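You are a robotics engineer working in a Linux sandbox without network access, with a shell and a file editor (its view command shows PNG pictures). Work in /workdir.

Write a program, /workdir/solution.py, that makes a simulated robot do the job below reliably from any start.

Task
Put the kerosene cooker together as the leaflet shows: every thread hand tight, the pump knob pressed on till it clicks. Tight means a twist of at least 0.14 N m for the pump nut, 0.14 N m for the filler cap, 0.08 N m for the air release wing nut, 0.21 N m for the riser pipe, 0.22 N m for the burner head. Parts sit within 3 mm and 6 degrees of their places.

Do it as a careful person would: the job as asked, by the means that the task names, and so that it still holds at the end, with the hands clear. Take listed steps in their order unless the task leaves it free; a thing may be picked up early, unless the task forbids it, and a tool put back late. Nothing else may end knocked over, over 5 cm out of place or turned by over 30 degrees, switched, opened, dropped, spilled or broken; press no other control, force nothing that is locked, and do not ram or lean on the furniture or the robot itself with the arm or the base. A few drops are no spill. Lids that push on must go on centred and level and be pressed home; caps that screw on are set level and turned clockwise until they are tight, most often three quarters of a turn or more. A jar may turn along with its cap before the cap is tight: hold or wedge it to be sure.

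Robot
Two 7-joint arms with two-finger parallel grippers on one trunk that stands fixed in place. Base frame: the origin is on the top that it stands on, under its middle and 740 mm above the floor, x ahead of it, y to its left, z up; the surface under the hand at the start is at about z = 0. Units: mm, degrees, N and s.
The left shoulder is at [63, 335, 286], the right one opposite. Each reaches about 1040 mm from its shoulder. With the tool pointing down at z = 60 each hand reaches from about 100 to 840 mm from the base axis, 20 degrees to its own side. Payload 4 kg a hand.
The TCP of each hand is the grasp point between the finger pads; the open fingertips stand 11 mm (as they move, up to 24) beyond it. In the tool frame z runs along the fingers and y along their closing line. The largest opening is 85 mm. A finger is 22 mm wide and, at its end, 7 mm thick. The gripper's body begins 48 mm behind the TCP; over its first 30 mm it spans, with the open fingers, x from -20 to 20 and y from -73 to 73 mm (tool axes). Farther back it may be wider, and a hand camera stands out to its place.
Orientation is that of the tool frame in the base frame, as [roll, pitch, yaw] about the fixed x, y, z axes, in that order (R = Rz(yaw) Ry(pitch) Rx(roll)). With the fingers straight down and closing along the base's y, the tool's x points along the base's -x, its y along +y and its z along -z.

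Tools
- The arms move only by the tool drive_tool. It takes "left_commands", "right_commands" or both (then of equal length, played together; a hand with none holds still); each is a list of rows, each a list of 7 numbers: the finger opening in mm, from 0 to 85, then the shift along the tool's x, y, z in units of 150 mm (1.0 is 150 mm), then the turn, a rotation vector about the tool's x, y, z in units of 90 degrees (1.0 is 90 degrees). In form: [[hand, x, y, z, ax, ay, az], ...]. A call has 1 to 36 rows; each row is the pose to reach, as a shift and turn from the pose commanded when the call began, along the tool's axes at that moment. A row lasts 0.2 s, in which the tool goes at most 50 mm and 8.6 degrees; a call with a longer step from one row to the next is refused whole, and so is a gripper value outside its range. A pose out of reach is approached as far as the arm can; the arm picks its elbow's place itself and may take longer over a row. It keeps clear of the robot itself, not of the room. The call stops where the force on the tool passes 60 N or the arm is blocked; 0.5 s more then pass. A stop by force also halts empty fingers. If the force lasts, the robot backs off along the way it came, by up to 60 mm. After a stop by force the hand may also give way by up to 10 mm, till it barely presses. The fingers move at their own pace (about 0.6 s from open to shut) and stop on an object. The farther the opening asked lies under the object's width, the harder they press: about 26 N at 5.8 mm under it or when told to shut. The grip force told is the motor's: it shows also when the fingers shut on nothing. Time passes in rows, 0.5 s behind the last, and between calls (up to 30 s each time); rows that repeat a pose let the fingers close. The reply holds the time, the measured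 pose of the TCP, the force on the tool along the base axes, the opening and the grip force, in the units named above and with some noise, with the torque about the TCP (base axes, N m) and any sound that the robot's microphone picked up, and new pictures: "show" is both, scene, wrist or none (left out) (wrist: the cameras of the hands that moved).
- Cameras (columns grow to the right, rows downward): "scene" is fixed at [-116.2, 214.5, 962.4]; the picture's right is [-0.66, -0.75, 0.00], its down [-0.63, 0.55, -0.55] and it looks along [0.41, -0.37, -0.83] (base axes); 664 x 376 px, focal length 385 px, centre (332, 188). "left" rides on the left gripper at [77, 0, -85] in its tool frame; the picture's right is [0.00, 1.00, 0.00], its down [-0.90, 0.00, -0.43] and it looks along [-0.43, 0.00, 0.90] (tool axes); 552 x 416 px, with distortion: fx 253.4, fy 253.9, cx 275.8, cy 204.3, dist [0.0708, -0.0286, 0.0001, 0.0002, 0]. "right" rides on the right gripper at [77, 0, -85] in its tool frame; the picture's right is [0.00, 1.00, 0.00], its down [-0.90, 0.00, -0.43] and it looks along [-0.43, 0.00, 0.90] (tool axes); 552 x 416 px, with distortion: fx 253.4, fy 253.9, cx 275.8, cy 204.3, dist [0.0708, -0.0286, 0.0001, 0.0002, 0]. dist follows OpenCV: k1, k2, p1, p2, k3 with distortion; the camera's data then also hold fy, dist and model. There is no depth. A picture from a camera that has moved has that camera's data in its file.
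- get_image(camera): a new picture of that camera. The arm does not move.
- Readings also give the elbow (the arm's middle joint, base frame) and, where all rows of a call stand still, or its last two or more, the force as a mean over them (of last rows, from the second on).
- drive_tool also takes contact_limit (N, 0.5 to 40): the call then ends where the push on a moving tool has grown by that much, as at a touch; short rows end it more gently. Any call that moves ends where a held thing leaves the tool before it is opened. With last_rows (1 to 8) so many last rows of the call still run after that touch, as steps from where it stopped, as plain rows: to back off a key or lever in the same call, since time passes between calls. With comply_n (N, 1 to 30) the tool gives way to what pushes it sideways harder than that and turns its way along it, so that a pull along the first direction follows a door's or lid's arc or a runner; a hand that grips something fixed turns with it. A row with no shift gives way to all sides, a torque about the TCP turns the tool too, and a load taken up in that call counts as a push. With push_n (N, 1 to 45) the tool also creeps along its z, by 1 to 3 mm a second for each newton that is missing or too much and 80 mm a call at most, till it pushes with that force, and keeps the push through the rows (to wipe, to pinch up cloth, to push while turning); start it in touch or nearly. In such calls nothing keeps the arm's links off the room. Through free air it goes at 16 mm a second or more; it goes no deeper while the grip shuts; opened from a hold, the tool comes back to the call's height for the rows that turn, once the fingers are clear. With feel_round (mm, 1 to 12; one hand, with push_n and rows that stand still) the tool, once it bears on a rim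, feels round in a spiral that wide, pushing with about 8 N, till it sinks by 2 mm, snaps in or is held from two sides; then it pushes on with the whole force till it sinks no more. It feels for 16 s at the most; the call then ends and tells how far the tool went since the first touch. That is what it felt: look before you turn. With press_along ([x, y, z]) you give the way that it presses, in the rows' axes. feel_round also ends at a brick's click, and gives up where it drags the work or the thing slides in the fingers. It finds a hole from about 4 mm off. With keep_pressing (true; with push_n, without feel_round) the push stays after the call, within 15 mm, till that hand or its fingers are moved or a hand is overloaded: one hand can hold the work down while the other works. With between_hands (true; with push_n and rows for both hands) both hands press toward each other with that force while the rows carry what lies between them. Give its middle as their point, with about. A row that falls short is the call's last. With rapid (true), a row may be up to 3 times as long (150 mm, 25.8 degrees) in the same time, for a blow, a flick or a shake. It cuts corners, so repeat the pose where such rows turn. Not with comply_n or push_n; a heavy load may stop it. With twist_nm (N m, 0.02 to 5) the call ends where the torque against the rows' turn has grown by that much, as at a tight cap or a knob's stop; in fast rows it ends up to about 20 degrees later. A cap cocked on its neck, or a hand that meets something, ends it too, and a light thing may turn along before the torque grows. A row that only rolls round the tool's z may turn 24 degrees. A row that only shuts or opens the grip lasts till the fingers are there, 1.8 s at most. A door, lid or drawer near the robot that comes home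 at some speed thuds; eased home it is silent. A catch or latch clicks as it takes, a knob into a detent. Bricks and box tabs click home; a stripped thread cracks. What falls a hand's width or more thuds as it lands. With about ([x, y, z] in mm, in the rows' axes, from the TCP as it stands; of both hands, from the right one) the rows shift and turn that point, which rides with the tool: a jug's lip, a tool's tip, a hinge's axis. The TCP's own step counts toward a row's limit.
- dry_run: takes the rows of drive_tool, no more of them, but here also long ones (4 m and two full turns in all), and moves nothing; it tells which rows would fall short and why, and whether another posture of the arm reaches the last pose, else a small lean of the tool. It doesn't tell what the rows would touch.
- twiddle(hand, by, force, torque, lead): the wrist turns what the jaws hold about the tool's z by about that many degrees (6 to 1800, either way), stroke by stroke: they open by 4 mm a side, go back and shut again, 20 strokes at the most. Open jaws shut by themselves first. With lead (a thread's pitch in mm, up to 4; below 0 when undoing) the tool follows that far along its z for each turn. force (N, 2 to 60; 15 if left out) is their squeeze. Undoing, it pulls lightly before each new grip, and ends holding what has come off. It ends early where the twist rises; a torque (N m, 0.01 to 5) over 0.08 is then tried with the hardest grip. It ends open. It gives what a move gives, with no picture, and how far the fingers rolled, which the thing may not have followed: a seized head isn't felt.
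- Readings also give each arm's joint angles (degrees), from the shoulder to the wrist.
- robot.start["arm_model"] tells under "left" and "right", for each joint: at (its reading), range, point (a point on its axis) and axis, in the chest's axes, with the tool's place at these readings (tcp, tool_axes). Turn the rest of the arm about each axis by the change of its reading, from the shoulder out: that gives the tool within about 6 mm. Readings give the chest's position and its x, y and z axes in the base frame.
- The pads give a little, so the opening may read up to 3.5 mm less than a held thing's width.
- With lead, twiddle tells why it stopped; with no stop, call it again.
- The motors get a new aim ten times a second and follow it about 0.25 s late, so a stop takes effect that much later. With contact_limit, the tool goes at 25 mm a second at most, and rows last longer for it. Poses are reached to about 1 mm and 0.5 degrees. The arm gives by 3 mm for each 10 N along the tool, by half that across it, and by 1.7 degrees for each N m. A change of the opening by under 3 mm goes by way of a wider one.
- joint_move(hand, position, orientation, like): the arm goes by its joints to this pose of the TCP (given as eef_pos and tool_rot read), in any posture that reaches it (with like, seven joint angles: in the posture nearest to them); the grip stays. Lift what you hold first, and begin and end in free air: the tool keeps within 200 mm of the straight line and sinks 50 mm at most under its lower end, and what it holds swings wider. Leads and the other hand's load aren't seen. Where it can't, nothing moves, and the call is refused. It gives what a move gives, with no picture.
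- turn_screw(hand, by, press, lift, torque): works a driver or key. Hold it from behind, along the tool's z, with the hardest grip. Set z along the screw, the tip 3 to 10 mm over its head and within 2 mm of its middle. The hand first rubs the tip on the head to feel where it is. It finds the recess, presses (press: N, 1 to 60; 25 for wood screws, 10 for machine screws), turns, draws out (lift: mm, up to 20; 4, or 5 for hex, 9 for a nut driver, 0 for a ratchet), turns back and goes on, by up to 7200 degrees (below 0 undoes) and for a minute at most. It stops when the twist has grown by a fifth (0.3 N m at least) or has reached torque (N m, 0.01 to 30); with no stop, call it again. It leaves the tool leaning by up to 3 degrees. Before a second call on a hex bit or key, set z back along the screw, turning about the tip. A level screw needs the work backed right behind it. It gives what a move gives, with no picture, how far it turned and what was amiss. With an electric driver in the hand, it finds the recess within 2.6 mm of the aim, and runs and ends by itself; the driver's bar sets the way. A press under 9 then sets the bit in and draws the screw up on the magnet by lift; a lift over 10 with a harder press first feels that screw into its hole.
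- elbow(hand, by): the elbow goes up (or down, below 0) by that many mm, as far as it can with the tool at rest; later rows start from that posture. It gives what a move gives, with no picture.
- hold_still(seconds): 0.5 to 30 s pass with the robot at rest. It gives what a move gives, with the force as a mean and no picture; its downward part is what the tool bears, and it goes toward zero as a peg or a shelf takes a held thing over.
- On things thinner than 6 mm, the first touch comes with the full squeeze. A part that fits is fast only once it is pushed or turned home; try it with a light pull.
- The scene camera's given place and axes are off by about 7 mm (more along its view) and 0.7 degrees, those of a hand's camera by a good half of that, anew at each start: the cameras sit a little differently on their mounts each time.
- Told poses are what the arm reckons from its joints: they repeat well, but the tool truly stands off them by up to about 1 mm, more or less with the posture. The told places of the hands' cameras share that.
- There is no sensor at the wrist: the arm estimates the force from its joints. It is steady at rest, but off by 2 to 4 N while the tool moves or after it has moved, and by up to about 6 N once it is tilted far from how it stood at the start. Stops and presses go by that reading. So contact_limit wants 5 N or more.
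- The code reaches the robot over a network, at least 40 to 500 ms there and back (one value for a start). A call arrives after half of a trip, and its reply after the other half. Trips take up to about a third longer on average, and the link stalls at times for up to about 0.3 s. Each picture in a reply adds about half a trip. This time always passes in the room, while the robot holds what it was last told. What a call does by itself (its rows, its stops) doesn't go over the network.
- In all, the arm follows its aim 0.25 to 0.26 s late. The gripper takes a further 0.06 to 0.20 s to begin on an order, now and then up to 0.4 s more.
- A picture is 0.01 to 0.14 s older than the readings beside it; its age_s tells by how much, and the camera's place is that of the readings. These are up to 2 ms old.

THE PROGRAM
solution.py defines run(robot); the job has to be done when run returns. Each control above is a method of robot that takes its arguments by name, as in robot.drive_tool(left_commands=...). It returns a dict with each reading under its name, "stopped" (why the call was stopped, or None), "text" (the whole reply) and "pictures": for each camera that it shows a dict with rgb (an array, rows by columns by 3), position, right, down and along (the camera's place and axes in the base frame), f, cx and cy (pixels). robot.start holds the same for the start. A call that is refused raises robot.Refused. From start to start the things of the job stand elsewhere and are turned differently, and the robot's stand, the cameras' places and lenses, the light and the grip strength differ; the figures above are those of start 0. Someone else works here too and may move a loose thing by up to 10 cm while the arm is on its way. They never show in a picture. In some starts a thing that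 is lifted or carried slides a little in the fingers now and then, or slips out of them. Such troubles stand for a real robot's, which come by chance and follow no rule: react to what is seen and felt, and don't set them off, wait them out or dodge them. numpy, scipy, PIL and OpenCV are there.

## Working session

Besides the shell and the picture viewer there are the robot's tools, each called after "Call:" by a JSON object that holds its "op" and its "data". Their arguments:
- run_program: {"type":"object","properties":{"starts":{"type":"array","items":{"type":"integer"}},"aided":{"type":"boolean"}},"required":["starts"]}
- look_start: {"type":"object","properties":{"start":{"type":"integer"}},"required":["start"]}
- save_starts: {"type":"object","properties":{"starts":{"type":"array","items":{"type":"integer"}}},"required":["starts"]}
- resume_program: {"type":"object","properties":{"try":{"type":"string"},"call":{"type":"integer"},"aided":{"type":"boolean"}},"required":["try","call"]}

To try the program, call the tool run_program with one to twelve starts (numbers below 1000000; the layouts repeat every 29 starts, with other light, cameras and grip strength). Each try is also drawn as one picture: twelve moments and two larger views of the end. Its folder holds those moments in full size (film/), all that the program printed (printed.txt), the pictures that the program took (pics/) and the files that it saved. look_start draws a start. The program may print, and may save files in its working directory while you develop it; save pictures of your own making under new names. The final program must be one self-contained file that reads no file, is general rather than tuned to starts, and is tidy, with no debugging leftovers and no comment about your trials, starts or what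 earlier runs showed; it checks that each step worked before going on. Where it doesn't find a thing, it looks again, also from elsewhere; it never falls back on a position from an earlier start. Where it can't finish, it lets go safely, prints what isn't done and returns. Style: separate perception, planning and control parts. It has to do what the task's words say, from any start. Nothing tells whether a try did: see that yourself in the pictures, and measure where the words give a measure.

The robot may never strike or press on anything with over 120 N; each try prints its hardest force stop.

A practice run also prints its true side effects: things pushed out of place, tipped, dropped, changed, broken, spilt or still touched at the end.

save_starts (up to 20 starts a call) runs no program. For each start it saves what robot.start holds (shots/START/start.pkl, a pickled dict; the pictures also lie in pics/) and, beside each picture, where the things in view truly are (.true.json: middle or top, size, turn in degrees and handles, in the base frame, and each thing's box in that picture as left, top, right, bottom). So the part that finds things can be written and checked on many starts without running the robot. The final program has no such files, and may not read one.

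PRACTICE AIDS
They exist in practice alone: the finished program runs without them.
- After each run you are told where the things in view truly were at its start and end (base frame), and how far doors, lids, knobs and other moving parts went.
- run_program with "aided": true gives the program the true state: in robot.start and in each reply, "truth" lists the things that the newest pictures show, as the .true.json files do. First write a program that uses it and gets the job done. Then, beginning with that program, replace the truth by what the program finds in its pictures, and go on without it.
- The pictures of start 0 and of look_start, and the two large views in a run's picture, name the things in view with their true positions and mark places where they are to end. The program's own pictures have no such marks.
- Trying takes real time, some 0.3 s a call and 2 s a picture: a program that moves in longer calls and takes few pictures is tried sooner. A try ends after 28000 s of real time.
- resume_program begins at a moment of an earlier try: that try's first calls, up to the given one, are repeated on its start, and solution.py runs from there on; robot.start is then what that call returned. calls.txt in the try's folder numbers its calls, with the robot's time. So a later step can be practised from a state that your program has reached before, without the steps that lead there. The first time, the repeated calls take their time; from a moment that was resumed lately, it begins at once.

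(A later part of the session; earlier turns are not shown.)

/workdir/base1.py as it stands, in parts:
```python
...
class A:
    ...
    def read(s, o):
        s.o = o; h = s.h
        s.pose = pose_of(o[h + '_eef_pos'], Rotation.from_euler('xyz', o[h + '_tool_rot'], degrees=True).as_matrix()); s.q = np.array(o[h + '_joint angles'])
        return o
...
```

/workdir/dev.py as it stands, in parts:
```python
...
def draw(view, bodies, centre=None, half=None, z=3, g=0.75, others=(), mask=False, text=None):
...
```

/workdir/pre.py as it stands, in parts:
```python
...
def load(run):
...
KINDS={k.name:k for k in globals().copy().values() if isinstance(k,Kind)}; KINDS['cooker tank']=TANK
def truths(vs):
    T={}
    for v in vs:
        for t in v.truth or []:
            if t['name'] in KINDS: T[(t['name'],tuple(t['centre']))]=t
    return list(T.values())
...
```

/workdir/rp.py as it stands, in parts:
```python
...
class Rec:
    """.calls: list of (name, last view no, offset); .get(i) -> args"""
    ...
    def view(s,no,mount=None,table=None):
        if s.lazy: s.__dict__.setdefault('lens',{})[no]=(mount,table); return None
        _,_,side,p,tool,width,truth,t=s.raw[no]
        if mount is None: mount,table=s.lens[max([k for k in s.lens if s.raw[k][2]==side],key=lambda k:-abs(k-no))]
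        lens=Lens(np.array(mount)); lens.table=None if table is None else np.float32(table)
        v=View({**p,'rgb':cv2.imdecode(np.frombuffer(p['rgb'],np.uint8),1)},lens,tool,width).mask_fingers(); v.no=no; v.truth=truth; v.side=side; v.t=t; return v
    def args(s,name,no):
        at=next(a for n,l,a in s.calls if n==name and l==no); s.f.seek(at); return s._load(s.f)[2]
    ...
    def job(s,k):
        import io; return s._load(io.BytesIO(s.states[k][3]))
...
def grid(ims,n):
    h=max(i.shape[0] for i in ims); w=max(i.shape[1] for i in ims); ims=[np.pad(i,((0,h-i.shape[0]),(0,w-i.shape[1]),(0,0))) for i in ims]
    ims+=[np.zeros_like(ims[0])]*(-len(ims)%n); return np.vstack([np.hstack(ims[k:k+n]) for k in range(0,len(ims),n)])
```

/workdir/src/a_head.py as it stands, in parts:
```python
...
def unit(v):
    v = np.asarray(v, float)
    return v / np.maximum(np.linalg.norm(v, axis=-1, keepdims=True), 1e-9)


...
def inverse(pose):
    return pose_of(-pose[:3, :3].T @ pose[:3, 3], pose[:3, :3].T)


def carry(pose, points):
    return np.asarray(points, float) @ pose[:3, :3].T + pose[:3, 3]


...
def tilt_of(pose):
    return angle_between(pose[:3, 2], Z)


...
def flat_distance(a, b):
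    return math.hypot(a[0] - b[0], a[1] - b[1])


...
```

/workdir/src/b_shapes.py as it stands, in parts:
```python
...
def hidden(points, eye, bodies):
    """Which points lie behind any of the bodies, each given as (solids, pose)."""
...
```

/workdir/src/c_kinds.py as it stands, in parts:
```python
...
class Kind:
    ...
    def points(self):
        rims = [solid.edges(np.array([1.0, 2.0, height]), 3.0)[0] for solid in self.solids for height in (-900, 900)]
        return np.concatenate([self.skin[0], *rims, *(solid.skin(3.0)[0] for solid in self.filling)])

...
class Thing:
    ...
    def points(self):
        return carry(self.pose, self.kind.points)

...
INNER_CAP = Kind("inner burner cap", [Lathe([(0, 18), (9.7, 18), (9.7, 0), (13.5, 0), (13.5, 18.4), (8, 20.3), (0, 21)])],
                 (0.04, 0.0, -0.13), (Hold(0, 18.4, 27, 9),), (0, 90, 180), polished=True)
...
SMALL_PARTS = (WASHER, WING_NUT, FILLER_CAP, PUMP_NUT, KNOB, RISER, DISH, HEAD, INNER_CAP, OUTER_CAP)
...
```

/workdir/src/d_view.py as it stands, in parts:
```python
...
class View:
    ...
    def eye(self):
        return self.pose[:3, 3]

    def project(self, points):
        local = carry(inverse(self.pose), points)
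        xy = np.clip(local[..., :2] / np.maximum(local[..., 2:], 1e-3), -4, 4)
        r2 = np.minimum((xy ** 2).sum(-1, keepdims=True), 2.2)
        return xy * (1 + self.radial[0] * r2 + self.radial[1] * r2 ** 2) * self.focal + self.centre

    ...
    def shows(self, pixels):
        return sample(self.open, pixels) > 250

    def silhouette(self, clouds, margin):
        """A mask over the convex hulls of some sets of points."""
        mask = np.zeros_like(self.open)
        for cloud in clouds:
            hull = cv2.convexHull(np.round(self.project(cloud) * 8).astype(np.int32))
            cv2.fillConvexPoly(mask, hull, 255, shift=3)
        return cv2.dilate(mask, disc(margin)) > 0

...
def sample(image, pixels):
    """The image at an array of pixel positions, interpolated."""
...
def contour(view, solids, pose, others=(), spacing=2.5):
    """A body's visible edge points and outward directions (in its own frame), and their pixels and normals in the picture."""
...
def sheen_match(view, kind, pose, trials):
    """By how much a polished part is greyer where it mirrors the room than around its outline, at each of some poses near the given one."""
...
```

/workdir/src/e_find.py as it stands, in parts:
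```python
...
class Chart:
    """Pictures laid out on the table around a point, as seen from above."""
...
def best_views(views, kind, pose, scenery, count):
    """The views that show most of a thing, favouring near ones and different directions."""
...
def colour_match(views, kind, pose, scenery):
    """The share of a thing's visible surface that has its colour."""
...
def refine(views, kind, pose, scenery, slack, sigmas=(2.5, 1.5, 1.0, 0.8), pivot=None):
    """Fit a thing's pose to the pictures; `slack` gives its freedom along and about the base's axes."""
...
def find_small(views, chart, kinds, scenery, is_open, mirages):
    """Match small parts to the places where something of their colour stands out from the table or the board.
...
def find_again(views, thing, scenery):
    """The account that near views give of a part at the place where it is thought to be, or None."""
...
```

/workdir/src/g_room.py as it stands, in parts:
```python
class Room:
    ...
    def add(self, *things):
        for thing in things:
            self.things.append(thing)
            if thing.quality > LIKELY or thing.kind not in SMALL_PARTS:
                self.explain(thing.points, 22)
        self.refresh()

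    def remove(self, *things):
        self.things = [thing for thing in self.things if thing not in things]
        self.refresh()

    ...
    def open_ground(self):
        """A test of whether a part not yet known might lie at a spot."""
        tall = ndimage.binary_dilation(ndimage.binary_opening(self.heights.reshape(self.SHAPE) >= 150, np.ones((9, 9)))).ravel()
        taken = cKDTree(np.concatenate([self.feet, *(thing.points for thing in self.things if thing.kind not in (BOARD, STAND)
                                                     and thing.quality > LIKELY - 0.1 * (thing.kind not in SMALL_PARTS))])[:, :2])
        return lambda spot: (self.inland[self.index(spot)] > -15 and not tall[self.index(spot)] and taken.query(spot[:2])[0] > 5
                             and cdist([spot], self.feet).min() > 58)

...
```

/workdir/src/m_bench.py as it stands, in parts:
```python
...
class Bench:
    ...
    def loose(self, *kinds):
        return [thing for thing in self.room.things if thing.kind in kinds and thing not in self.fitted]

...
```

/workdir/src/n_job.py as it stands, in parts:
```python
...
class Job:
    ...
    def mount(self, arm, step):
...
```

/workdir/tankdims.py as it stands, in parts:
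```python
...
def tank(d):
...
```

```bash
cd /workdir; grep -n "== inner" -A260 runs/020_start7/log.txt | cut -c1-190 | grep -v "followed\|SEARCH\|went" | sed -e 's/np.float64//' | awk -F- '$1>372' | head -75; grep -n "large\|small" -A0 runs/020_start7/log.txt | head -8; sed -n '/small/,/== fibre/p' runs/020_start7/log.txt | head -32 | cut -c1-170
```

```text
376-1595.5 #563   small 13.1s 
377-      urner cap q0.28 n222 [ 541.4 -438.6   13.2] t84.3
379-1616.2 #566   find_again v120 urner cap q0.17 n86 [ 544.  -437.5   13.6] t89.8 moved [2.6 1.1 0.4] [([106.0, -575.0, 13.0], 90)] 0.3s
381-1626.2 #569   find_again v121 urner cap q0.22 n135 [ 540.3 -438.9   13.1] t80.4 moved [-1.1 -0.3 -0.1] [([106.0, -575.0, 13.0], 90)] 0.5s
382-1626.2 #569   scrutiny urner cap q0.28 n222 [ 541.4 -438.6   13.2] t84.3 -> None None [([106.0, -575.0, 13.0], 90)]
383-1626.2 #569   small 12.9s
393-1719.0 #593   small 14.5s 
394-      urner cap q0.38 n188 [ 105.5 -575.3   13.2] t86.9
396-1739.3 #595   find_again v130 urner cap q0.16 n114 [ 118.9 -570.2   13.4] t91.1 moved [13.4  5.1  0.2] [([106.0, -575.0, 13.0], 90)] 0.5s
398-1747.9 #597   find_again v131 urner cap q0.32 n230 [ 105.  -575.2   13.4] t85.3 moved [-0.5  0.1  0.2] [([106.0, -575.0, 13.0], 90)] 0.7s
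400-1756.6 #599   find_again v132 urner cap q0.43 n302 [ 105.  -575.1   13.5] t85.2 moved [-0.5  0.2  0.3] [([106.0, -575.0, 13.0], 90)] 1.1s
401-1756.6 #599   scrutiny urner cap q0.38 n188 [ 105.5 -575.3   13.2] t86.9 -> urner cap q0.43 n302 [ 105.  -575.1   13.5] t85.2 3 [([106.0, -575.0, 13.0], 90)]
402-1756.6 #599   plan ('R', (11.6), 'lean 75', (array([  40.5, -640. ,   13.5]), 90)) 1.9s
404-1764.9 #602   find_again v133 urner cap q0.51 n370 [ 105.  -575.1   13.5] t85.4 moved [0. 0. 0.] [([106.0, -575.0, 13.0], 90)] 1.0s
406-1768.4 #604   find_again v134 urner cap q0.66 n345 [ 105.  -575.1   13.4] t85.3 moved [-0.   0.  -0.1] [([106.0, -575.0, 13.0], 90)] 1.5s
408-1772.9 #605   probe 10 False left 0.2 part  [-1.1, -3.9, 2.3]
409-1775.8 #607   lifted 26.9 39.3 [-8.4  0.  21. ]
411-1779.3 #609   find_in_hand v135 q0.66 n58 d[-0.1  0.1 -0.1] r[-0.  0.  0.] at [  29.8 -640.1   58.6] [([31.0, -640.0, 59.0], 95)] 0.2s
412-1782.7 #611   probe 6 True left 6.4 part [  41.1 -640.4   14.2] [0.8, -0.6, 2.8]
413-1785.6 #613   plan ('R', (32.4), 'lean 58', None) 1.9s
415-1803.2 #617   find_again v136 urner cap q0.27 n68 [  32.5 -637.6   13.4] t89.1 moved [ 2.5  2.4 -0.1] [([33.0, -641.0, 14.0], 90)] 0.4s
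417-1806.0 #619   find_again v137 urner cap q0.28 n164 [  32.7 -637.7   13.6] t89.2 moved [ 0.2 -0.1  0.1] [([33.0, -641.0, 14.0], 90)] 0.7s
418-1806.0 #619   find_again v137 urner cap q0.23 n96 [  32.8 -637.8   13.5] t89.4 moved [ 0.2 -0.2  0. ] [([33.0, -641.0, 14.0], 90)] 0.5s
420-1810.2 #620   probe 10 False left 0.5 part  [-1.0, -1.6, 0.5]
421-1813.4 #622   lifted 27.2 39.0 [18.5 -0.  27.9]
422-1818.5 #623 STOPPED right stopped (right hand): the held thing left the tool; the commanded pose is now the measured one [ 174.1 -506.4  130.7] [0.7, -0.7, 0.7]
423-1819.6 #624 SETBACK it slipped out of the fingers [  23.  -631.2   90.2] call<swing<follow<travel<approach<align<insert<mou
427-1832.8 #629   small 1.2s 
428-      urner cap q0.50 n138 [ 109.3 -554.9   13.2] t94.1
430-1837.1 #631   find_again v140 urner cap q0.36 n108 [ 108.4 -554.6   13.4] t91.7 moved [-0.9  0.3  0.3] [([108.0, -554.0, 14.0], 90)] 0.5s
432-1845.6 #633   find_again v141 urner cap q0.30 n224 [ 107.8 -554.4   13.4] t88.4 moved [-1.5  0.5  0.2] [([108.0, -554.0, 14.0], 90)] 0.8s
434-1860.6 #635   find_again v142 urner cap q0.41 n292 [ 108.2 -554.3   13.5] t90.5 moved [-1.1  0.6  0.3] [([108.0, -554.0, 14.0], 90)] 1.2s
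435-1860.6 #635   scrutiny urner cap q0.50 n138 [ 109.3 -554.9   13.2] t94.1 -> urner cap q0.41 n292 [ 108.2 -554.3   13.5] t90.5 3 [([108.0, -554.0, 14.0], 90)]
436-1860.6 #635   plan ('R', (11.6), 'lean 75', (array([  40.5, -640. ,   13.5]), 90)) 1.9s
438-1869.7 #638   find_again v143 urner cap q0.49 n369 [ 107.9 -554.3   13.8] t88.6 moved [-0.3  0.   0.4] [([108.0, -554.0, 14.0], 90)] 1.3s
440-1873.5 #640   find_again v144 urner cap q0.63 n349 [ 107.8 -554.2   13.6] t89.1 moved [-0.1  0.1 -0.2] [([108.0, -554.0, 14.0], 90)] 1.3s
442-1877.7 #641   probe 10 False left 1.0 part  [0.4, -1.4, 3.8]
443-1881.0 #643   lifted 26.3 38.9 [-8.2  0.  21. ]
445-1883.6 #645   find_in_hand v145 q0.70 n56 d[ 0.3 -0.   0.2] r[0. 0. 0.] at [  30.3 -640.    57.7] [([31.0, -640.0, 58.0], 91)] 0.2s
446-1886.9 #647   probe 6 True left 5.7 part [  40.2 -640.1   13.4] [2.1, -0.8, 1.3]
447-1889.6 #649   plan ('R', (29.6), 'lean 58', None) 1.9s
449-1907.6 #653   find_again v146 urner cap q0.28 n70 [  30.7 -637.7   13.4] t84.6 moved [ 0.7  2.3 -0.1] [([31.0, -640.0, 13.0], 90)] 0.4s
451-1907.6 #653   plan None 1.5s
452-1907.6 #653   plan ('R', (11.5), 'lean 75', (array([  40.5, -640. ,   13.5]), 90)) 1.6s
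454-1933.4 #658   find_again v147 urner cap q0.43 n138 [  30.  -640.5   13.1] t87.4 moved [-0.8 -2.8 -0.3] [([31.0, -640.0, 13.0], 90)] 0.7s
456-1933.4 #658   plan ('R', (26.5), 'lean 58', (array([  30., -640.,    0.]), 0)) 1.9s
458-1946.1 #662   find_again v148 urner cap q0.46 n198 [  30.3 -640.6   13.3] t88.8 moved [ 0.3 -0.1  0.2] [([31.0, -640.0, 13.0], 90)] 1.0s
460-1949.7 #664   find_again v149 urner cap q0.51 n284 [  30.3 -640.5   13.2] t89.1 moved [ 0.1  0.1 -0.1] [([31.0, -640.0, 13.0], 90)] 1.3s
462-1953.9 #665   probe 10 False left 0.6 part  [0.1, -2.3, 0.0]
463-1957.0 #667   lifted 26.9 0.0 [-18.9  -0.   27.8]
464-1958.3 #668 STOPPED right stopped (right hand): the held thing left the tool; the commanded pose is now the measured one [  10.6 -640.7   87.1] [0.7, -2.6, 0.8]
465-1959.4 #669 SETBACK it slipped out of the fingers [  10.3 -640.6   87.6] call<swing<follow<travel<approach<set_down
469-1973.1 #674   small 0.4s 
470-      urner cap q0.60 n102 [  49.2 -620.1   10.5] t0.0
471-1973.1 #674   plan ('R', (2.6), 'lean 0', None) 0.4s
473-1983.6 #677   find_again v152 urner cap q0.56 n62 [  49.4 -619.8   10.5] t0.0 moved [ 0.2  0.3 -0. ] [([49.0, -620.0, 11.0], 0)] 0.3s
475-1986.3 #679   find_again v153 urner cap q0.68 n149 [  49.2 -620.    10.5] t0.0 moved [-0.2 -0.2 -0. ] [([49.0, -620.0, 11.0], 0)] 0.2s
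477-1989.5 #680   probe 10 False left 0.8 part  [1.3, -0.3, 1.4]
478-1992.8 #682   lifted 26.9 39.2 [ 0.  -0.  32.9]
480-2001.8 #686   find_in_hand v154 q0.75 n60 d[-0.1  0.  -0.1] r[ 0. -0.  0.] at [ 380.4 -272.7  228.7] [([380.0, -272.0, 229.0], 1)] 0.2s
481-2001.8 #686   find_cooker v154 q0.68 n730 d[ 0.3 -0.2  0.1] at [ 380.6 -272.5    0. ] 80.6 [([380.0, -272.0, 57.0], 0, 81.0)] 0.3s
482-2004.7 #688   find_in_hand v155 q0.72 n60 d[-0. -0.  0.] r[ 0. -0.  0.] at [ 380.  -272.5  210.2] [([380.0, -272.0, 210.0], 1)] 0.2s
483-2004.7 #688   find_cooker v155 q0.66 n719 d[-0.  -0.1 -0. ] at [ 380.5 -272.6    0. ] 80.6 [([380.0, -272.0, 57.0], 0, 81.0)] 0.3s
484-2009.0 #690   probe 6 True left 6.7 part [ 380.2 -272.4  181.8] [-0.6, 0.3, 2.1]
485-2012.3 #693   find_cooker v156 q0.71 n733 d[0.  0.2 0. ] at [ 380.6 -272.4    0. ] 80.6 [([380.0, -272.0, 57.0], 0, 81.0)] 0.3s
486-2012.3 #693   find_on_cooker v156 urner cap q0.81 n87 [ 380.  -272.3  192. ] t0.2 d[-0.6  0.1  0.5] [([380.0, -272.0, 192.0], 0)] 0.1s
487-2012.3 #693 == outer burner cap cpu 261 mem 469 21:49:18
488-2012.3 #693   plan ('R', (8.2), 'lean 35', (array([  20., -640.,    0.]), 0)) 1.1s
490-2022.0 #696   find_again v157 urner cap q0.75 n96 [  46.3 -452.2   14.5] t0.0 moved [-0.7  1.   0. ] [([46.0, -454.0, 15.0], 0)] 0.1s
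492-2024.5 #698   find_again v158 urner cap q0.68 n232 [  46.2 -452.6   14.7] t0.0 moved [-0.1 -0.4  0.1] [([46.0, -454.0, 15.0], 0)] 0.2s
494-2027.7 #699   probe 10 False left 0.4 part  [-0.6, -1.9, 1.6]
495-2030.8 #701   lifted 41.7 38.8 [15.4 -0.  33.6]
497-2035.0 #703   find_in_hand v159 q0.66 n123 d[-0.3  0.  -0.7] r[ 0.  0. -0.] at [  20.3 -640.3   60.3] [([22.0, -640.0, 60.0], 0)] 0.3s
498-2038.5 #705   probe 6 True left 6.6 part [  19.7 -639.2    0.9] [0.3, -0.8, 1.8]
499-2041.3 #707   plan ('R', (2.1), 'lean 0', None) 1.1s
7:  70.8 #35   large tank q0.58 n2244 [ 380.4 -275.4   56.5] t0.0 6.4s
--
15: 121.9 #50   large rts board q0.75 n1148 [ 279.6 -575.3    4. ] t0.0 1.0s
16: 121.9 #50   large od holder q0.71 n384 [105.  -20.3  20. ] t0.0 1.0s
--
18: 121.9 #50   large n support q0.62 n2855 [397.   -1.9  11. ] t0.0 1.9s
--
27: 192.0 #64   large rts board q0.74 n1147 [ 280.1 -575.4    4. ] t0.0 0.9s
 192.0 #64   small 29.9s 
      urner cap q0.78 n149 [  47.  -453.2   14.5] t0.0 
      iser pipe q0.75 n304 [ 258.4 -779.8   31.4] t0.0 
      pump nut q0.73 n226 [ 397.3 -420.3    7.5] t0.0 
      ming dish q0.71 n341 [ -14.  -626.7    6.3] t0.0 
      iller cap q0.70 n241 [ 358.1 -648.2   16.5] t0.0 
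      re washer q0.70 n147 [ 169.4 -487.1   17.5] t0.0 
      rner head q0.68 n454 [ 385.8 -794.2   26.2] t0.0 
      pump knob q0.66 n179 [ 309.2 -669.1   20.5] t0.0 
       wing nut q0.66 n171 [ 315.7 -502.2   22. ] t0.0 
      urner cap q0.44 n181 [447.9 245.3  13.2] t93.3
 224.8 #65   went left [447.9 245.3 130. ] 1 tres 0.0 [ 12.  25.   0. 111.  -0.  44.   1.]
 225.7 #66   find_again v22 urner cap q0.34 n74 [452.7 244.6  13.5] t90.5 moved [ 4.9 -0.7  0.3] [] 0.5s
 233.3 #67   went left [447.9 245.3 130. ] 1 tres 0.0 [ 10.  25.  -3. 111.   2.  44. 118.]
 234.3 #68   find_again v23 urner cap q0.40 n186 [455.  243.6  12.7] t81.2 moved [ 7.1 -1.8 -0.5] [] 0.9s
 248.4 #69   went left [447.9 245.3 130. ] 1 tres 0.0 [  12.   25.   -0.  111.    0.   44. -120.]
 249.3 #70   find_again v24 urner cap q0.39 n303 [453.2 243.   14.1] t86.4 moved [ 5.4 -2.4  0.9] [] 1.3s
 249.3 #70   scrutiny urner cap q0.44 n181 [447.9 245.3  13.2] t93.3 -> urner cap q0.39 n303 [453.2 243.   14.1] t86.4 3 [([106.0, -575.0, 13.0], 90)]
 249.3 #70 == fibre washer cpu 57 mem 327 21:12:06
1056.7 #395   small 2.8s 
      urner cap q0.34 n139 [456.2 367.1  13. ] t89.0
1063.3 #398   went left [456.2 367.1 130. ] 1 tres 0.0 [  -4.   26.    2.  111.   -1.   44. -118.]
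1064.2 #399   find_again v73 urner cap q0.41 n113 [456.  368.   12.8] t80.3 moved [-0.3  0.9 -0.1] [([106.0, -575.0, 13.0], 90)] 0.4s
1084.1 #404   went left [456.2 367.1 130. ] 3 tres 0.0 [ -6.  25.  -1. 111.   1.  44. 119.]
1085.0 #405   find_again v74 urner cap q0.35 n230 [456.3 350.8  13.3] t84.0 moved [  0.  -16.3   0.4] [([106.0, -575.0, 13.0], 90)] 0.7s
1094.8 #408   went left [456.2 367.1 220. ] 1 tres 0.0 [ -5.  17.   1. 103.  -0.  60.   0.]
1095.8 #409   find_again v75 urner cap q0.30 n232 [456.  367.8  12.5] t80.2 moved [-0.2  0.7 -0.4] [([106.0, -575.0, 13.0], 90)] 0.6s
1095.8 #409   scrutiny urner cap q0.34 n139 [456.2 367.1  13. ] t89.0 -> None None [([106.0, -575.0, 13.0], 90)]
1095.8 #409   small 3.3s 
      urner cap q0.32 n42 [313.7 374.1  13.5] t93.0
1104.2 #412   went left [316.2 374.5 130. ] 1 tres 0.0 [ -8.  11.   2. 134.  -1.  35.   1.]
1105.2 #413   find_again v76 urner cap q0.23 n118 [328.5 358.3  13.7] t83.6 moved [ 14.8 -15.9   0.2] [([106.0, -575.0, 13.0], 90)] 0.4s
```

```bash
cd /workdir; cat > t2.py <<'E'
exec(open('rp.py').read())
R=Rec('020_start7'); ims=[]
for P,rng in ((np.array([453,243,13.]),(70,78,80,82)),(np.array([106,-575,13.]),range(0,45))):
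  for no in rng:
    v=R.view(no); px=v.project(P)
    if v.shows(px[None])[0]:
        ims.append(draw(v,[],P,70,2,text=f'{no} {v.side} {v.eye.round()}'))
print(len(ims)); cv2.imwrite('t1.png',grid(ims[:10],5))
E
python t2.py
```

```text
14
```

View /workdir/t1.png

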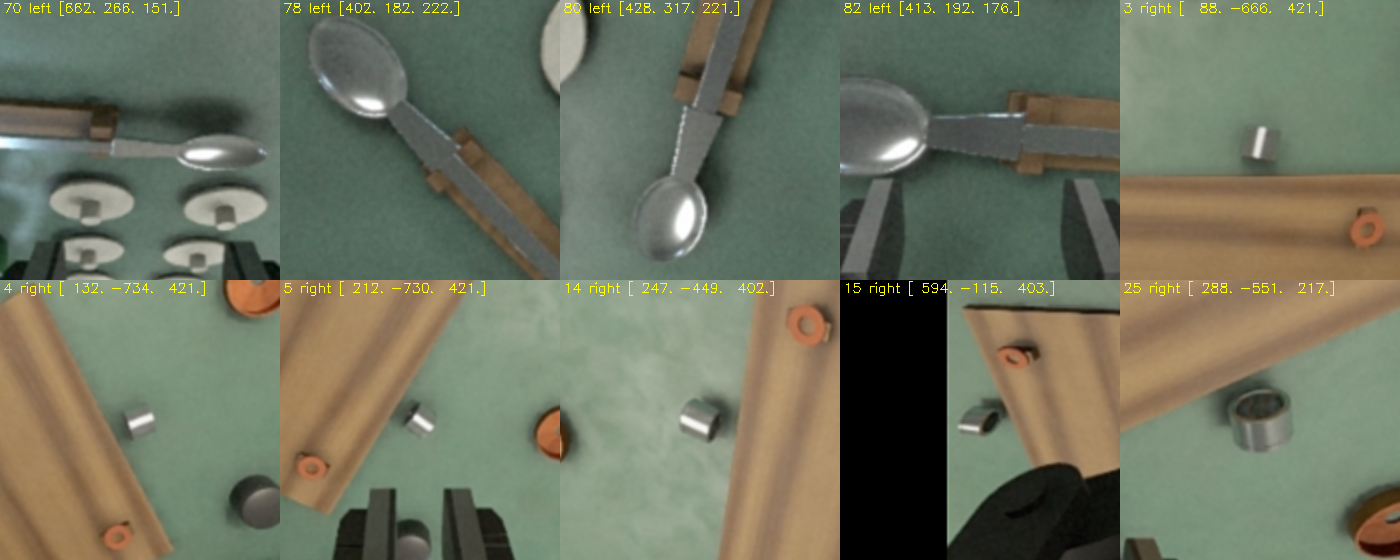

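```bash
cd /workdir; ls runs/*/rec.pkl | tr '\n' ' '; cat > c1.py <<'E'
exec(open('rp.py').read())
import sys,glob,os
def feats(views,t,sc):
    vs=best_views(views,t.kind,t.pose,sc,4); out=[]
    pose,fit=refine(vs,t.kind,t.pose,sc,[.1,.1,.1,.01,.01,.01],(0.8,))
    calm=[]
    for v in vs:
        m=v.silhouette([carry(t.pose,t.kind.hull)],0).astype(np.uint8); d=cv2.distanceTransform(1-m,cv2.DIST_L2,3)
        px=np.linalg.norm(v.eye-t.middle)/v.focal[0]; s=np.linalg.norm(v.flow,axis=2)
        calm.append([s[(d>a)&(d<=b)&(v.open>0)].mean() for a,b in ((3,3+6/px),(3,3+12/px),(2+3/px,4+10/px))])
    sheen=np.mean([sheen_match(v,t.kind,t.pose,t.pose[None])[0] for v in vs]) if t.kind.polished else colour_match(vs,t.kind,t.pose,sc)
    return fit.support,sheen,np.mean(calm,0),np.min(calm,0),[v.no for v in vs]
for run in sys.argv[1:]:
    R=Rec(run)
    if not R.states: continue
    k=min(R.states,key=lambda k:R.states[k][2]); job=R.job(k); b=job.bench; room=b.room
    tq=[n for n in R.raw if R.raw[n][6]]
    first=min([l for n,l,a in R.calls if n=='find_again'] or [30])
    views=[R.view(n,b.arms[R.raw[n][2]=='right'].lens.mount.tolist(),b.arms[R.raw[n][2]=='right'].lens.table.tolist()) for n in range(first)]
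    T=truths(views)
    room.remove(*b.loose(*SMALL_PARTS))
    offers=[]; _id=identify
    def identify(*a):
        t=_id(*a); offers.append(t); return t
    found=find_small(views,Chart(views,b.tank.middle,630),SMALL_PARTS,room.things,room.open_ground(),[])
    # force more mirages for the polished cap
    for t in found:
        if t.kind is not INNER_CAP: room.add(t)
    tr=[t for t in T if t['name']==INNER_CAP.name]
    og=room.open_ground()
    find_small(views,Chart(views,b.tank.middle,630),[INNER_CAP],room.things,lambda s:og(s) and all(flat_distance(s,t['centre'])>40 for t in tr),[])
    if tr: identify(views,INNER_CAP,np.array(tr[0]['centre']),room.things,tr[0]['tilt']<5)
    identify=_id
    rows=[]
    for t in filter(None,offers):
        if t.quality<0.25: continue
        c=[x for x in T if x['name']==t.kind.name]
        ok=bool(c) and np.linalg.norm(t.middle-c[0]['centre'])<6 and abs(tilt_of(t.pose)-c[0]['tilt'])<15
        near=min(flat_distance(t.middle,x['centre']) for x in T if KINDS[x['name']] in SMALL_PARTS)
        rows.append((run,t.kind.name,ok,near,t.quality,t.edges,tilt_of(t.pose),t.middle,*feats(views,t,[x for x in room.things if x.kind not in SMALL_PARTS])))
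    pickle.dump(rows,open(f'c1_{run}.pkl','wb')); print(run,len(rows),flush=True)
E
(python c1.py 020_start7 020_start17 019_start3 020_start1 020_start2 020_start5 020_start6 020_start8 019_start9 > c1a.log 2>&1 &) ; python c1.py 019_start7 018_start3 020_start10 020_start11 020_start12 020_start16 020_start25 019_start0 019_start21 > c1b.log 2>&1; cat c1a.log c1b.log | tail -30
```

```text
runs/017_start14/rec.pkl runs/017_start9/rec.pkl runs/018_start0/rec.pkl runs/018_start14/rec.pkl runs/018_start18/rec.pkl runs/018_start3/rec.pkl runs/018_start4/rec.pkl runs/018_start9/rec.pkl runs/019_start0/rec.pkl runs/019_start1/rec.pkl runs/019_start16/rec.pkl runs/019_start21/rec.pkl runs/019_start25/rec.pkl runs/019_start3/rec.pkl runs/019_start4/rec.pkl runs/019_start7/rec.pkl runs/019_start9/rec.pkl runs/020_start1/rec.pkl runs/020_start10/rec.pkl runs/020_start11/rec.pkl runs/020_start12/rec.pkl runs/020_start16/rec.pkl runs/020_start17/rec.pkl runs/020_start2/rec.pkl runs/020_start25/rec.pkl runs/020_start5/rec.pkl runs/020_start6/rec.pkl runs/020_start7/rec.pkl runs/020_start8/rec.pkl 020_start7 30
020_start17 30
019_start3 33
020_start1 31
020_start2 25
020_start5 25
020_start6 36
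020_start8 28
019_start7 31
018_start3 29
020_start10 23
020_start11 24
020_start12 27
020_start16 37
020_start25 33
019_start0 30
019_start21 33
```

```bash
cd /workdir; cat > c2.py <<'E'
import pickle,glob,numpy as np
np.set_printoptions(precision=2,suppress=True,linewidth=170)
rows=[r for f in sorted(glob.glob('c1_0*.pkl')) for r in pickle.load(open(f,'rb'))]
seen=set()
print('INNER')
for r in sorted(rows,key=lambda r:(r[2],r[4])):
    key=(r[0],r[1],tuple((r[7]/8).round()),round(r[6]/30))
    if r[1].startswith('inner') and key not in seen and (r[2] or r[3]>20) and r[4]>0.3:
        seen.add(key); print(r[0],'OK ' if r[2] else 'bad','q%.2f n%d t%.0f sup%.2f sheen%.2f'%(r[4],r[5],r[6],r[8],r[9]),r[10],r[11])
for name,sel in (('true',lambda r:r[2]),('false far',lambda r:r[3]>25)):
    a=np.array([[*r[10],*r[11]] for r in rows if sel(r)]); print(name,len(a)); print(np.percentile(a,[2,10,25,50,75,90,98,100],axis=0))
E
python c2.py
```

```text
INNER
018_start3 bad q0.31 n86 t180 sup0.36 sheen0.56 [0.29 0.25 0.24] [0.25 0.2  0.19]
020_start16 bad q0.31 n241 t85 sup0.40 sheen0.29 [0.33 0.34 0.34] [0.27 0.27 0.26]
020_start10 bad q0.31 n125 t90 sup0.35 sheen0.52 [0.29 0.26 0.26] [0.26 0.21 0.21]
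019_start9 bad q0.31 n180 t91 sup0.35 sheen0.52 [0.37 0.28 0.28] [0.31 0.25 0.24]
020_start25 bad q0.31 n132 t0 sup0.40 sheen0.44 [0.31 0.26 0.25] [0.26 0.19 0.18]
020_start12 bad q0.31 n171 t88 sup0.41 sheen0.41 [0.31 0.27 0.27] [0.23 0.2  0.21]
019_start9 bad q0.32 n138 t0 sup0.44 sheen0.39 [0.4  0.35 0.35] [0.36 0.31 0.31]
019_start0 bad q0.32 n174 t87 sup0.42 sheen0.40 [0.29 0.29 0.29] [0.27 0.27 0.27]
019_start3 bad q0.32 n87 t90 sup0.45 sheen0.44 [0.32 0.29 0.29] [0.3  0.29 0.28]
020_start7 bad q0.33 n226 t180 sup0.40 sheen0.44 [0.3  0.26 0.26] [0.25 0.23 0.22]
020_start16 bad q0.33 n123 t0 sup0.37 sheen0.52 [0.3  0.23 0.23] [0.22 0.18 0.18]
020_start6 bad q0.33 n201 t83 sup0.52 sheen0.30 [0.21 0.2  0.19] [0.15 0.17 0.17]
019_start3 bad q0.34 n87 t0 sup0.36 sheen0.60 [0.28 0.23 0.23] [0.24 0.21 0.21]
020_start25 bad q0.34 n178 t90 sup0.41 sheen0.45 [0.34 0.3  0.3 ] [0.31 0.27 0.27]
019_start7 bad q0.34 n139 t0 sup0.40 sheen0.50 [0.28 0.24 0.24] [0.25 0.22 0.21]
020_start6 bad q0.34 n120 t0 sup0.41 sheen0.48 [0.26 0.23 0.23] [0.25 0.22 0.22]
019_start7 bad q0.35 n148 t87 sup0.43 sheen0.46 [0.3  0.27 0.27] [0.28 0.24 0.24]
020_start25 bad q0.35 n137 t87 sup0.45 sheen0.43 [0.31 0.26 0.25] [0.25 0.18 0.17]
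020_start17 bad q0.35 n136 t0 sup0.38 sheen0.56 [0.28 0.24 0.24] [0.25 0.21 0.21]
020_start17 bad q0.36 n172 t93 sup0.40 sheen0.38 [0.36 0.34 0.34] [0.31 0.29 0.29]
020_start10 bad q0.36 n172 t84 sup0.44 sheen0.44 [0.42 0.37 0.37] [0.35 0.32 0.31]
020_start11 bad q0.36 n167 t88 sup0.48 sheen0.41 [0.36 0.33 0.33] [0.31 0.28 0.28]
019_start21 bad q0.36 n105 t86 sup0.46 sheen0.52 [0.27 0.24 0.23] [0.26 0.22 0.21]
020_start16 bad q0.36 n165 t96 sup0.44 sheen0.45 [0.32 0.29 0.29] [0.31 0.29 0.28]
019_start3 bad q0.36 n122 t91 sup0.38 sheen0.61 [0.29 0.25 0.24] [0.24 0.21 0.21]
018_start3 bad q0.37 n77 t89 sup0.46 sheen0.49 [0.36 0.31 0.31] [0.34 0.3  0.3 ]
020_start7 bad q0.37 n149 t90 sup0.43 sheen0.49 [0.29 0.27 0.27] [0.24 0.23 0.23]
020_start16 bad q0.37 n126 t87 sup0.43 sheen0.51 [0.31 0.25 0.25] [0.24 0.21 0.2 ]
019_start21 bad q0.38 n62 t0 sup0.45 sheen0.72 [0.32 0.25 0.25] [0.3  0.24 0.23]
019_start0 bad q0.38 n168 t85 sup0.46 sheen0.49 [0.3  0.28 0.28] [0.26 0.23 0.23]
020_start6 bad q0.39 n147 t84 sup0.54 sheen0.39 [0.19 0.16 0.16] [0.14 0.15 0.14]
020_start6 bad q0.39 n122 t89 sup0.46 sheen0.51 [0.26 0.23 0.23] [0.24 0.21 0.21]
019_start7 bad q0.41 n179 t95 sup0.45 sheen0.53 [0.36 0.33 0.33] [0.31 0.3  0.3 ]
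019_start9 bad q0.42 n175 t86 sup0.45 sheen0.56 [0.38 0.34 0.34] [0.36 0.31 0.31]
020_start7 bad q0.44 n181 t93 sup0.47 sheen0.51 [0.38 0.34 0.34] [0.33 0.29 0.29]
018_start3 bad q0.46 n82 t91 sup0.46 sheen0.67 [0.29 0.24 0.24] [0.23 0.19 0.19]
020_start17 OK  q0.38 n302 t88 sup0.64 sheen0.25 [0.28 0.24 0.23] [0.27 0.22 0.21]
019_start7 OK  q0.38 n204 t86 sup0.67 sheen0.24 [0.22 0.21 0.2 ] [0.17 0.17 0.17]
020_start7 OK  q0.39 n204 t86 sup0.67 sheen0.24 [0.22 0.21 0.2 ] [0.17 0.17 0.17]
019_start21 OK  q0.43 n153 t0 sup0.52 sheen0.47 [0.22 0.16 0.16] [0.19 0.12 0.11]
020_start2 OK  q0.48 n171 t0 sup0.48 sheen0.61 [0.31 0.24 0.23] [0.26 0.23 0.21]
020_start25 OK  q0.48 n131 t0 sup0.48 sheen0.63 [0.35 0.32 0.32] [0.28 0.27 0.26]
019_start0 OK  q0.50 n168 t0 sup0.57 sheen0.50 [0.25 0.19 0.18] [0.21 0.15 0.15]
020_start16 OK  q0.51 n156 t26 sup0.55 sheen0.56 [0.39 0.37 0.37] [0.35 0.35 0.35]
020_start10 OK  q0.53 n151 t0 sup0.54 sheen0.59 [0.2  0.16 0.15] [0.13 0.1  0.09]
020_start5 OK  q0.53 n129 t0 sup0.57 sheen0.57 [0.26 0.24 0.24] [0.21 0.2  0.2 ]
019_start9 OK  q0.57 n135 t0 sup0.55 sheen0.66 [0.24 0.17 0.16] [0.17 0.1  0.09]
020_start1 OK  q0.57 n148 t0 sup0.52 sheen0.70 [0.31 0.26 0.26] [0.25 0.2  0.2 ]
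020_start11 OK  q0.58 n117 t0 sup0.62 sheen0.58 [0.19 0.13 0.12] [0.12 0.08 0.07]
020_start6 OK  q0.59 n148 t0 sup0.64 sheen0.55 [0.17 0.12 0.11] [0.12 0.09 0.08]
020_start8 OK  q0.66 n140 t0 sup0.66 sheen0.62 [0.3  0.25 0.25] [0.22 0.2  0.2 ]
020_start12 OK  q0.72 n150 t0 sup0.64 sheen0.73 [0.27 0.25 0.25] [0.2  0.18 0.18]
true 183
[[0.17 0.12 0.11 0.1  0.07 0.07]
 [0.19 0.15 0.14 0.14 0.1  0.09]
 [0.23 0.17 0.17 0.17 0.13 0.12]
 [0.28 0.24 0.23 0.22 0.19 0.18]
 [0.34 0.3  0.29 0.28 0.24 0.23]
 [0.39 0.35 0.34 0.34 0.31 0.31]
 [0.43 0.4  0.4  0.38 0.34 0.34]
 [0.45 0.42 0.43 0.39 0.38 0.38]]
false far 183
[[0.18 0.15 0.14 0.14 0.12 0.12]
 [0.26 0.23 0.22 0.19 0.17 0.17]
 [0.28 0.24 0.24 0.24 0.2  0.2 ]
 [0.31 0.28 0.27 0.26 0.23 0.23]
 [0.36 0.31 0.31 0.3  0.27 0.27]
 [0.4  0.35 0.35 0.33 0.3  0.3 ]
 [0.47 0.46 0.45 0.38 0.38 0.39]
 [0.58 0.56 0.55 0.5  0.54 0.53]]
```

```bash
cd /workdir; cat > t2.py <<'E'
exec(open('rp.py').read())
ims=[]
for run,P,nos in (('020_start7',np.array([106,-575,13.]),[3,4,14,131,133]),('020_start17',None,None)):
  R=Rec(run)
  if P is None:
      P=np.array([t for v in R.raw.values() for t in v[6] or [] if t['name']==INNER_CAP.name][0]['centre']); nos=[n for n in range(30) if R.view(n).shows(R.view(n).project(P)[None])[0] and flat_distance(R.view(n).eye,P)<300][:5]
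  views=[R.view(n) for n in nos]; job=R.job(0)
  t=identify(views,INNER_CAP,P,[x for x in job.bench.room.things if x.kind is not INNER_CAP],False); print(t.quality,t.middle,[sheen_match(v,INNER_CAP,t.pose,t.pose[None])[0].round(2) for v in views])
  for k in range(2):
    for v in views:
        if k: v.rgb=np.dstack([v.grey*255]*3)
        ims.append(draw(v,[t.body],P,28,5,text=f'{v.no} {v.side} {v.eye.round()}'))
        v.grey
    ims+=[ims[-1]*0]*(-len(ims)%5)
cv2.imwrite('t1.png',grid(ims,5))
E
python t2.py
```

```text
0.46267492 [ 105.03 -574.99   13.43] [np.float32(0.43), np.float32(0.3), np.float32(-0.02), np.float32(0.31), np.float32(0.76)]
0.37396485 [ 194.66 -152.25   13.7 ] [np.float32(-0.09), np.float32(0.13), np.float32(0.49), np.float32(0.23), np.float32(0.26)]
```

View /workdir/t1.png

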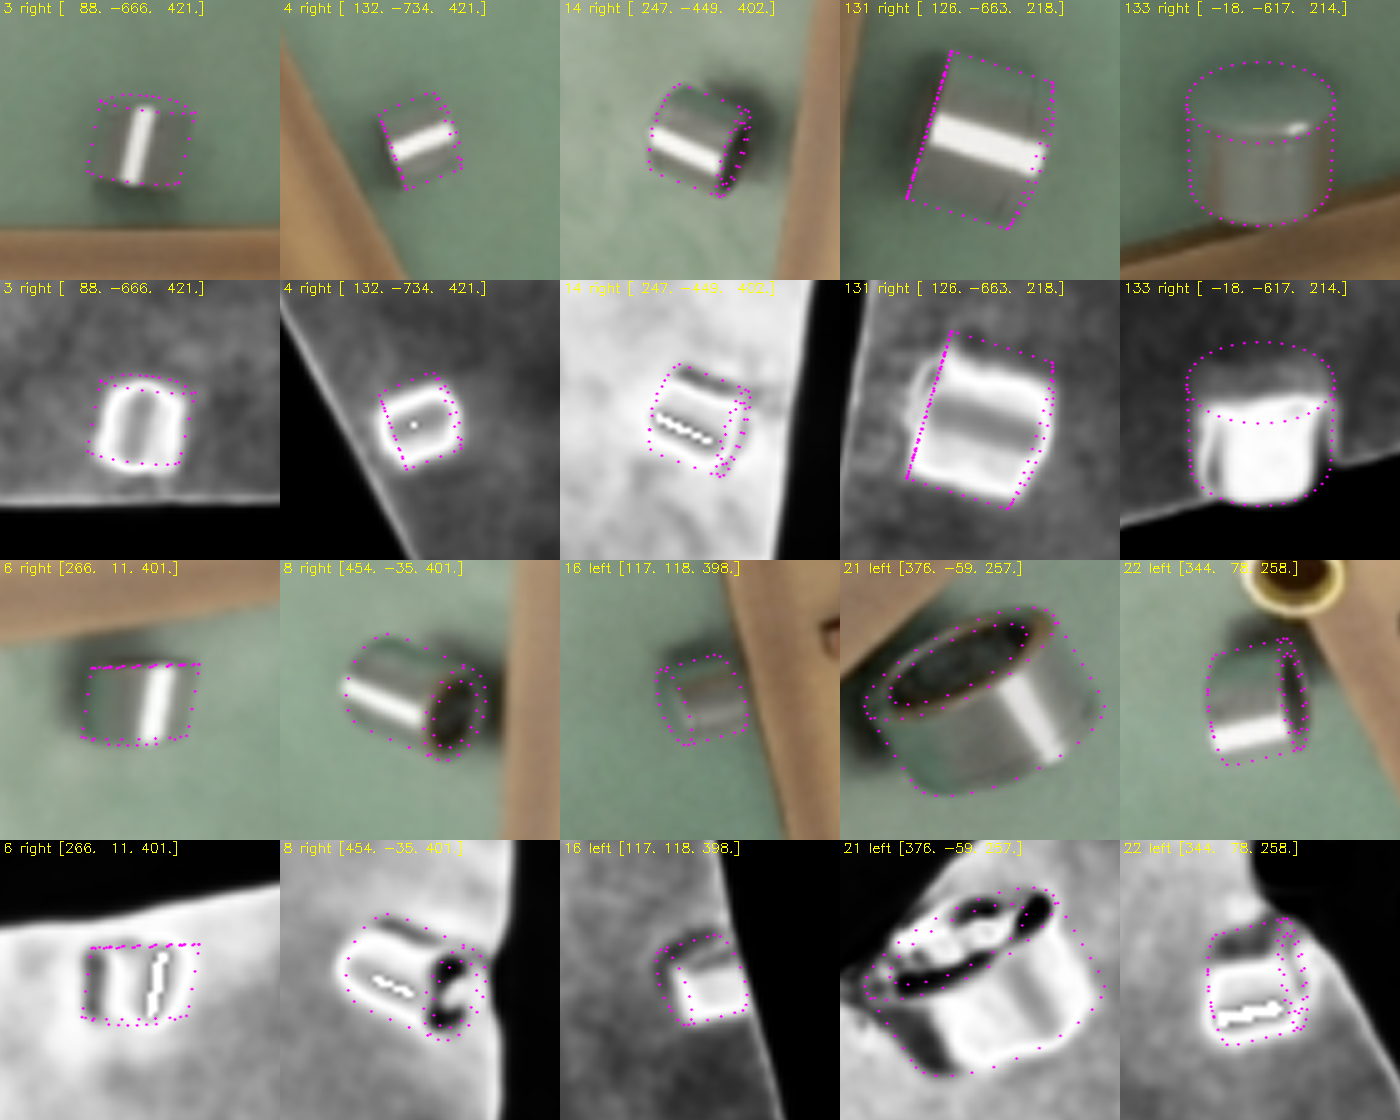

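```bash
cd /workdir; cat > c1.py <<'E'
exec(open('rp.py').read())
import sys,glob,os
LOG=[]; _ap=appraise
def samples(view,kind,pose):
    (points, normals), eye, body = [values[::2] for values in kind.skin], carry(inverse(pose), view.eye), [(kind.solids, np.eye(4))]
    sight = unit(eye - points); facing = (sight * normals).sum(1, keepdims=True)
    vis=(facing[:, 0] > 0.2)& ~hidden(points + 0.3 * normals, eye, body); up=((2 * facing * normals - sight) @ pose[2, :3])[vis]
    rim, outward = contour(view, kind.solids, pose, spacing=2)[:2]
    halo = rim + (2 + 2 * np.linalg.norm(eye) / view.focal[0]) * outward
    halo = halo[~hidden(halo + 40 * unit(halo - eye), eye, body)]
    f=lambda c:(lambda px:np.c_[sample(view.colour,px),sample(view.rgb,px).min(1),view.shows(px)])(view.project(carry(pose,c)))
    return f(points[vis]),up,facing[vis,0],f(halo),np.linalg.norm(eye)
def appraise(views,kind,pose,scenery,slack,**o):
    t=_ap(views,kind,pose,scenery,slack,**o)
    if kind is INNER_CAP and t.edges>20:
        sh=np.mean([sheen_match(v,kind,t.pose,t.pose[None])[0] for v in views]); col=0.3+1.3*sh
        LOG.append((t,t.quality/col if abs(col)>1e-3 else 0,[samples(v,kind,t.pose) for v in views]))
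    return t
def dump(run,tag,T,rows):
    tr=[x for x in T if x['name']==INNER_CAP.name]
    for t,edge,s in LOG:
        if edge<0.25: continue
        d=np.linalg.norm(t.middle-tr[0]['centre']) if tr else 999; dt=abs(tilt_of(t.pose)-tr[0]['tilt']) if tr else 0
        rows.append(dict(run=run,tag=tag,d=d,dt=dt,q=t.quality,edge=edge,n=t.edges,tilt=tilt_of(t.pose),mid=t.middle,axis=t.pose[:3,2],s=s))
    LOG.clear()
for run in sys.argv[1:]:
    R=Rec(run); rows=[]
    k=min(R.states,key=lambda k:R.states[k][2]); job=R.job(k); b=job.bench; room=b.room
    first=min([l for n,l,a in R.calls if n=='find_again'] or [30])
    views=[R.view(n,b.arms[R.raw[n][2]=='right'].lens.mount.tolist(),b.arms[R.raw[n][2]=='right'].lens.table.tolist()) for n in range(first)]
    T=truths(views); room.remove(*b.loose(INNER_CAP)); tr=[t for t in T if t['name']==INNER_CAP.name]; og=room.open_ground()
    find_small(views,Chart(views,b.tank.middle,700),[INNER_CAP],room.things,lambda s:og(s) and all(flat_distance(s,t['centre'])>40 for t in tr),[])
    if tr:
        for lv in (0,1): identify(views,INNER_CAP,np.array(tr[0]['centre']),room.things,lv)
    dump(run,'far',T,rows)
    for no in sorted(set(R.nos('find_again'))):
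        try: vs,thing,sc=R.args('find_again',no)
        except Exception as e: continue
        if thing.kind is INNER_CAP and isinstance(vs,(list,tuple)):
            find_again(vs,thing,sc); dump(run,f'near{no}',vs[-1].truth or [],rows)
    pickle.dump(rows,open(f'c1_{run}.pkl','wb')); print(run,len(rows),flush=True)
E
rm c1_0*.pkl; (python c1.py 020_start7 020_start17 019_start3 020_start1 020_start2 020_start5 020_start6 020_start8 019_start9 019_start16 > c1a.log 2>&1 &) ; python c1.py 019_start7 018_start3 020_start10 020_start11 020_start12 020_start16 020_start25 019_start0 019_start21 019_start4 019_start25 019_start1 018_start18 018_start14 > c1b.log 2>&1; sleep 20; cat c1a.log c1b.log | tail -30 | tr '\n' ';'
```

```text
020_start7 267;020_start17 106;019_start3 111;020_start1 35;020_start2 35;020_start5 51;020_start6 56;020_start8 49;019_start9 47;019_start16 35;019_start7 139;018_start3 35;020_start10 97;020_start11 47;020_start12 50;020_start16 76;020_start25 73;019_start0 58;019_start21 46;019_start4 202;019_start25 69;019_start1 42;018_start18 49;018_start14 43;
```

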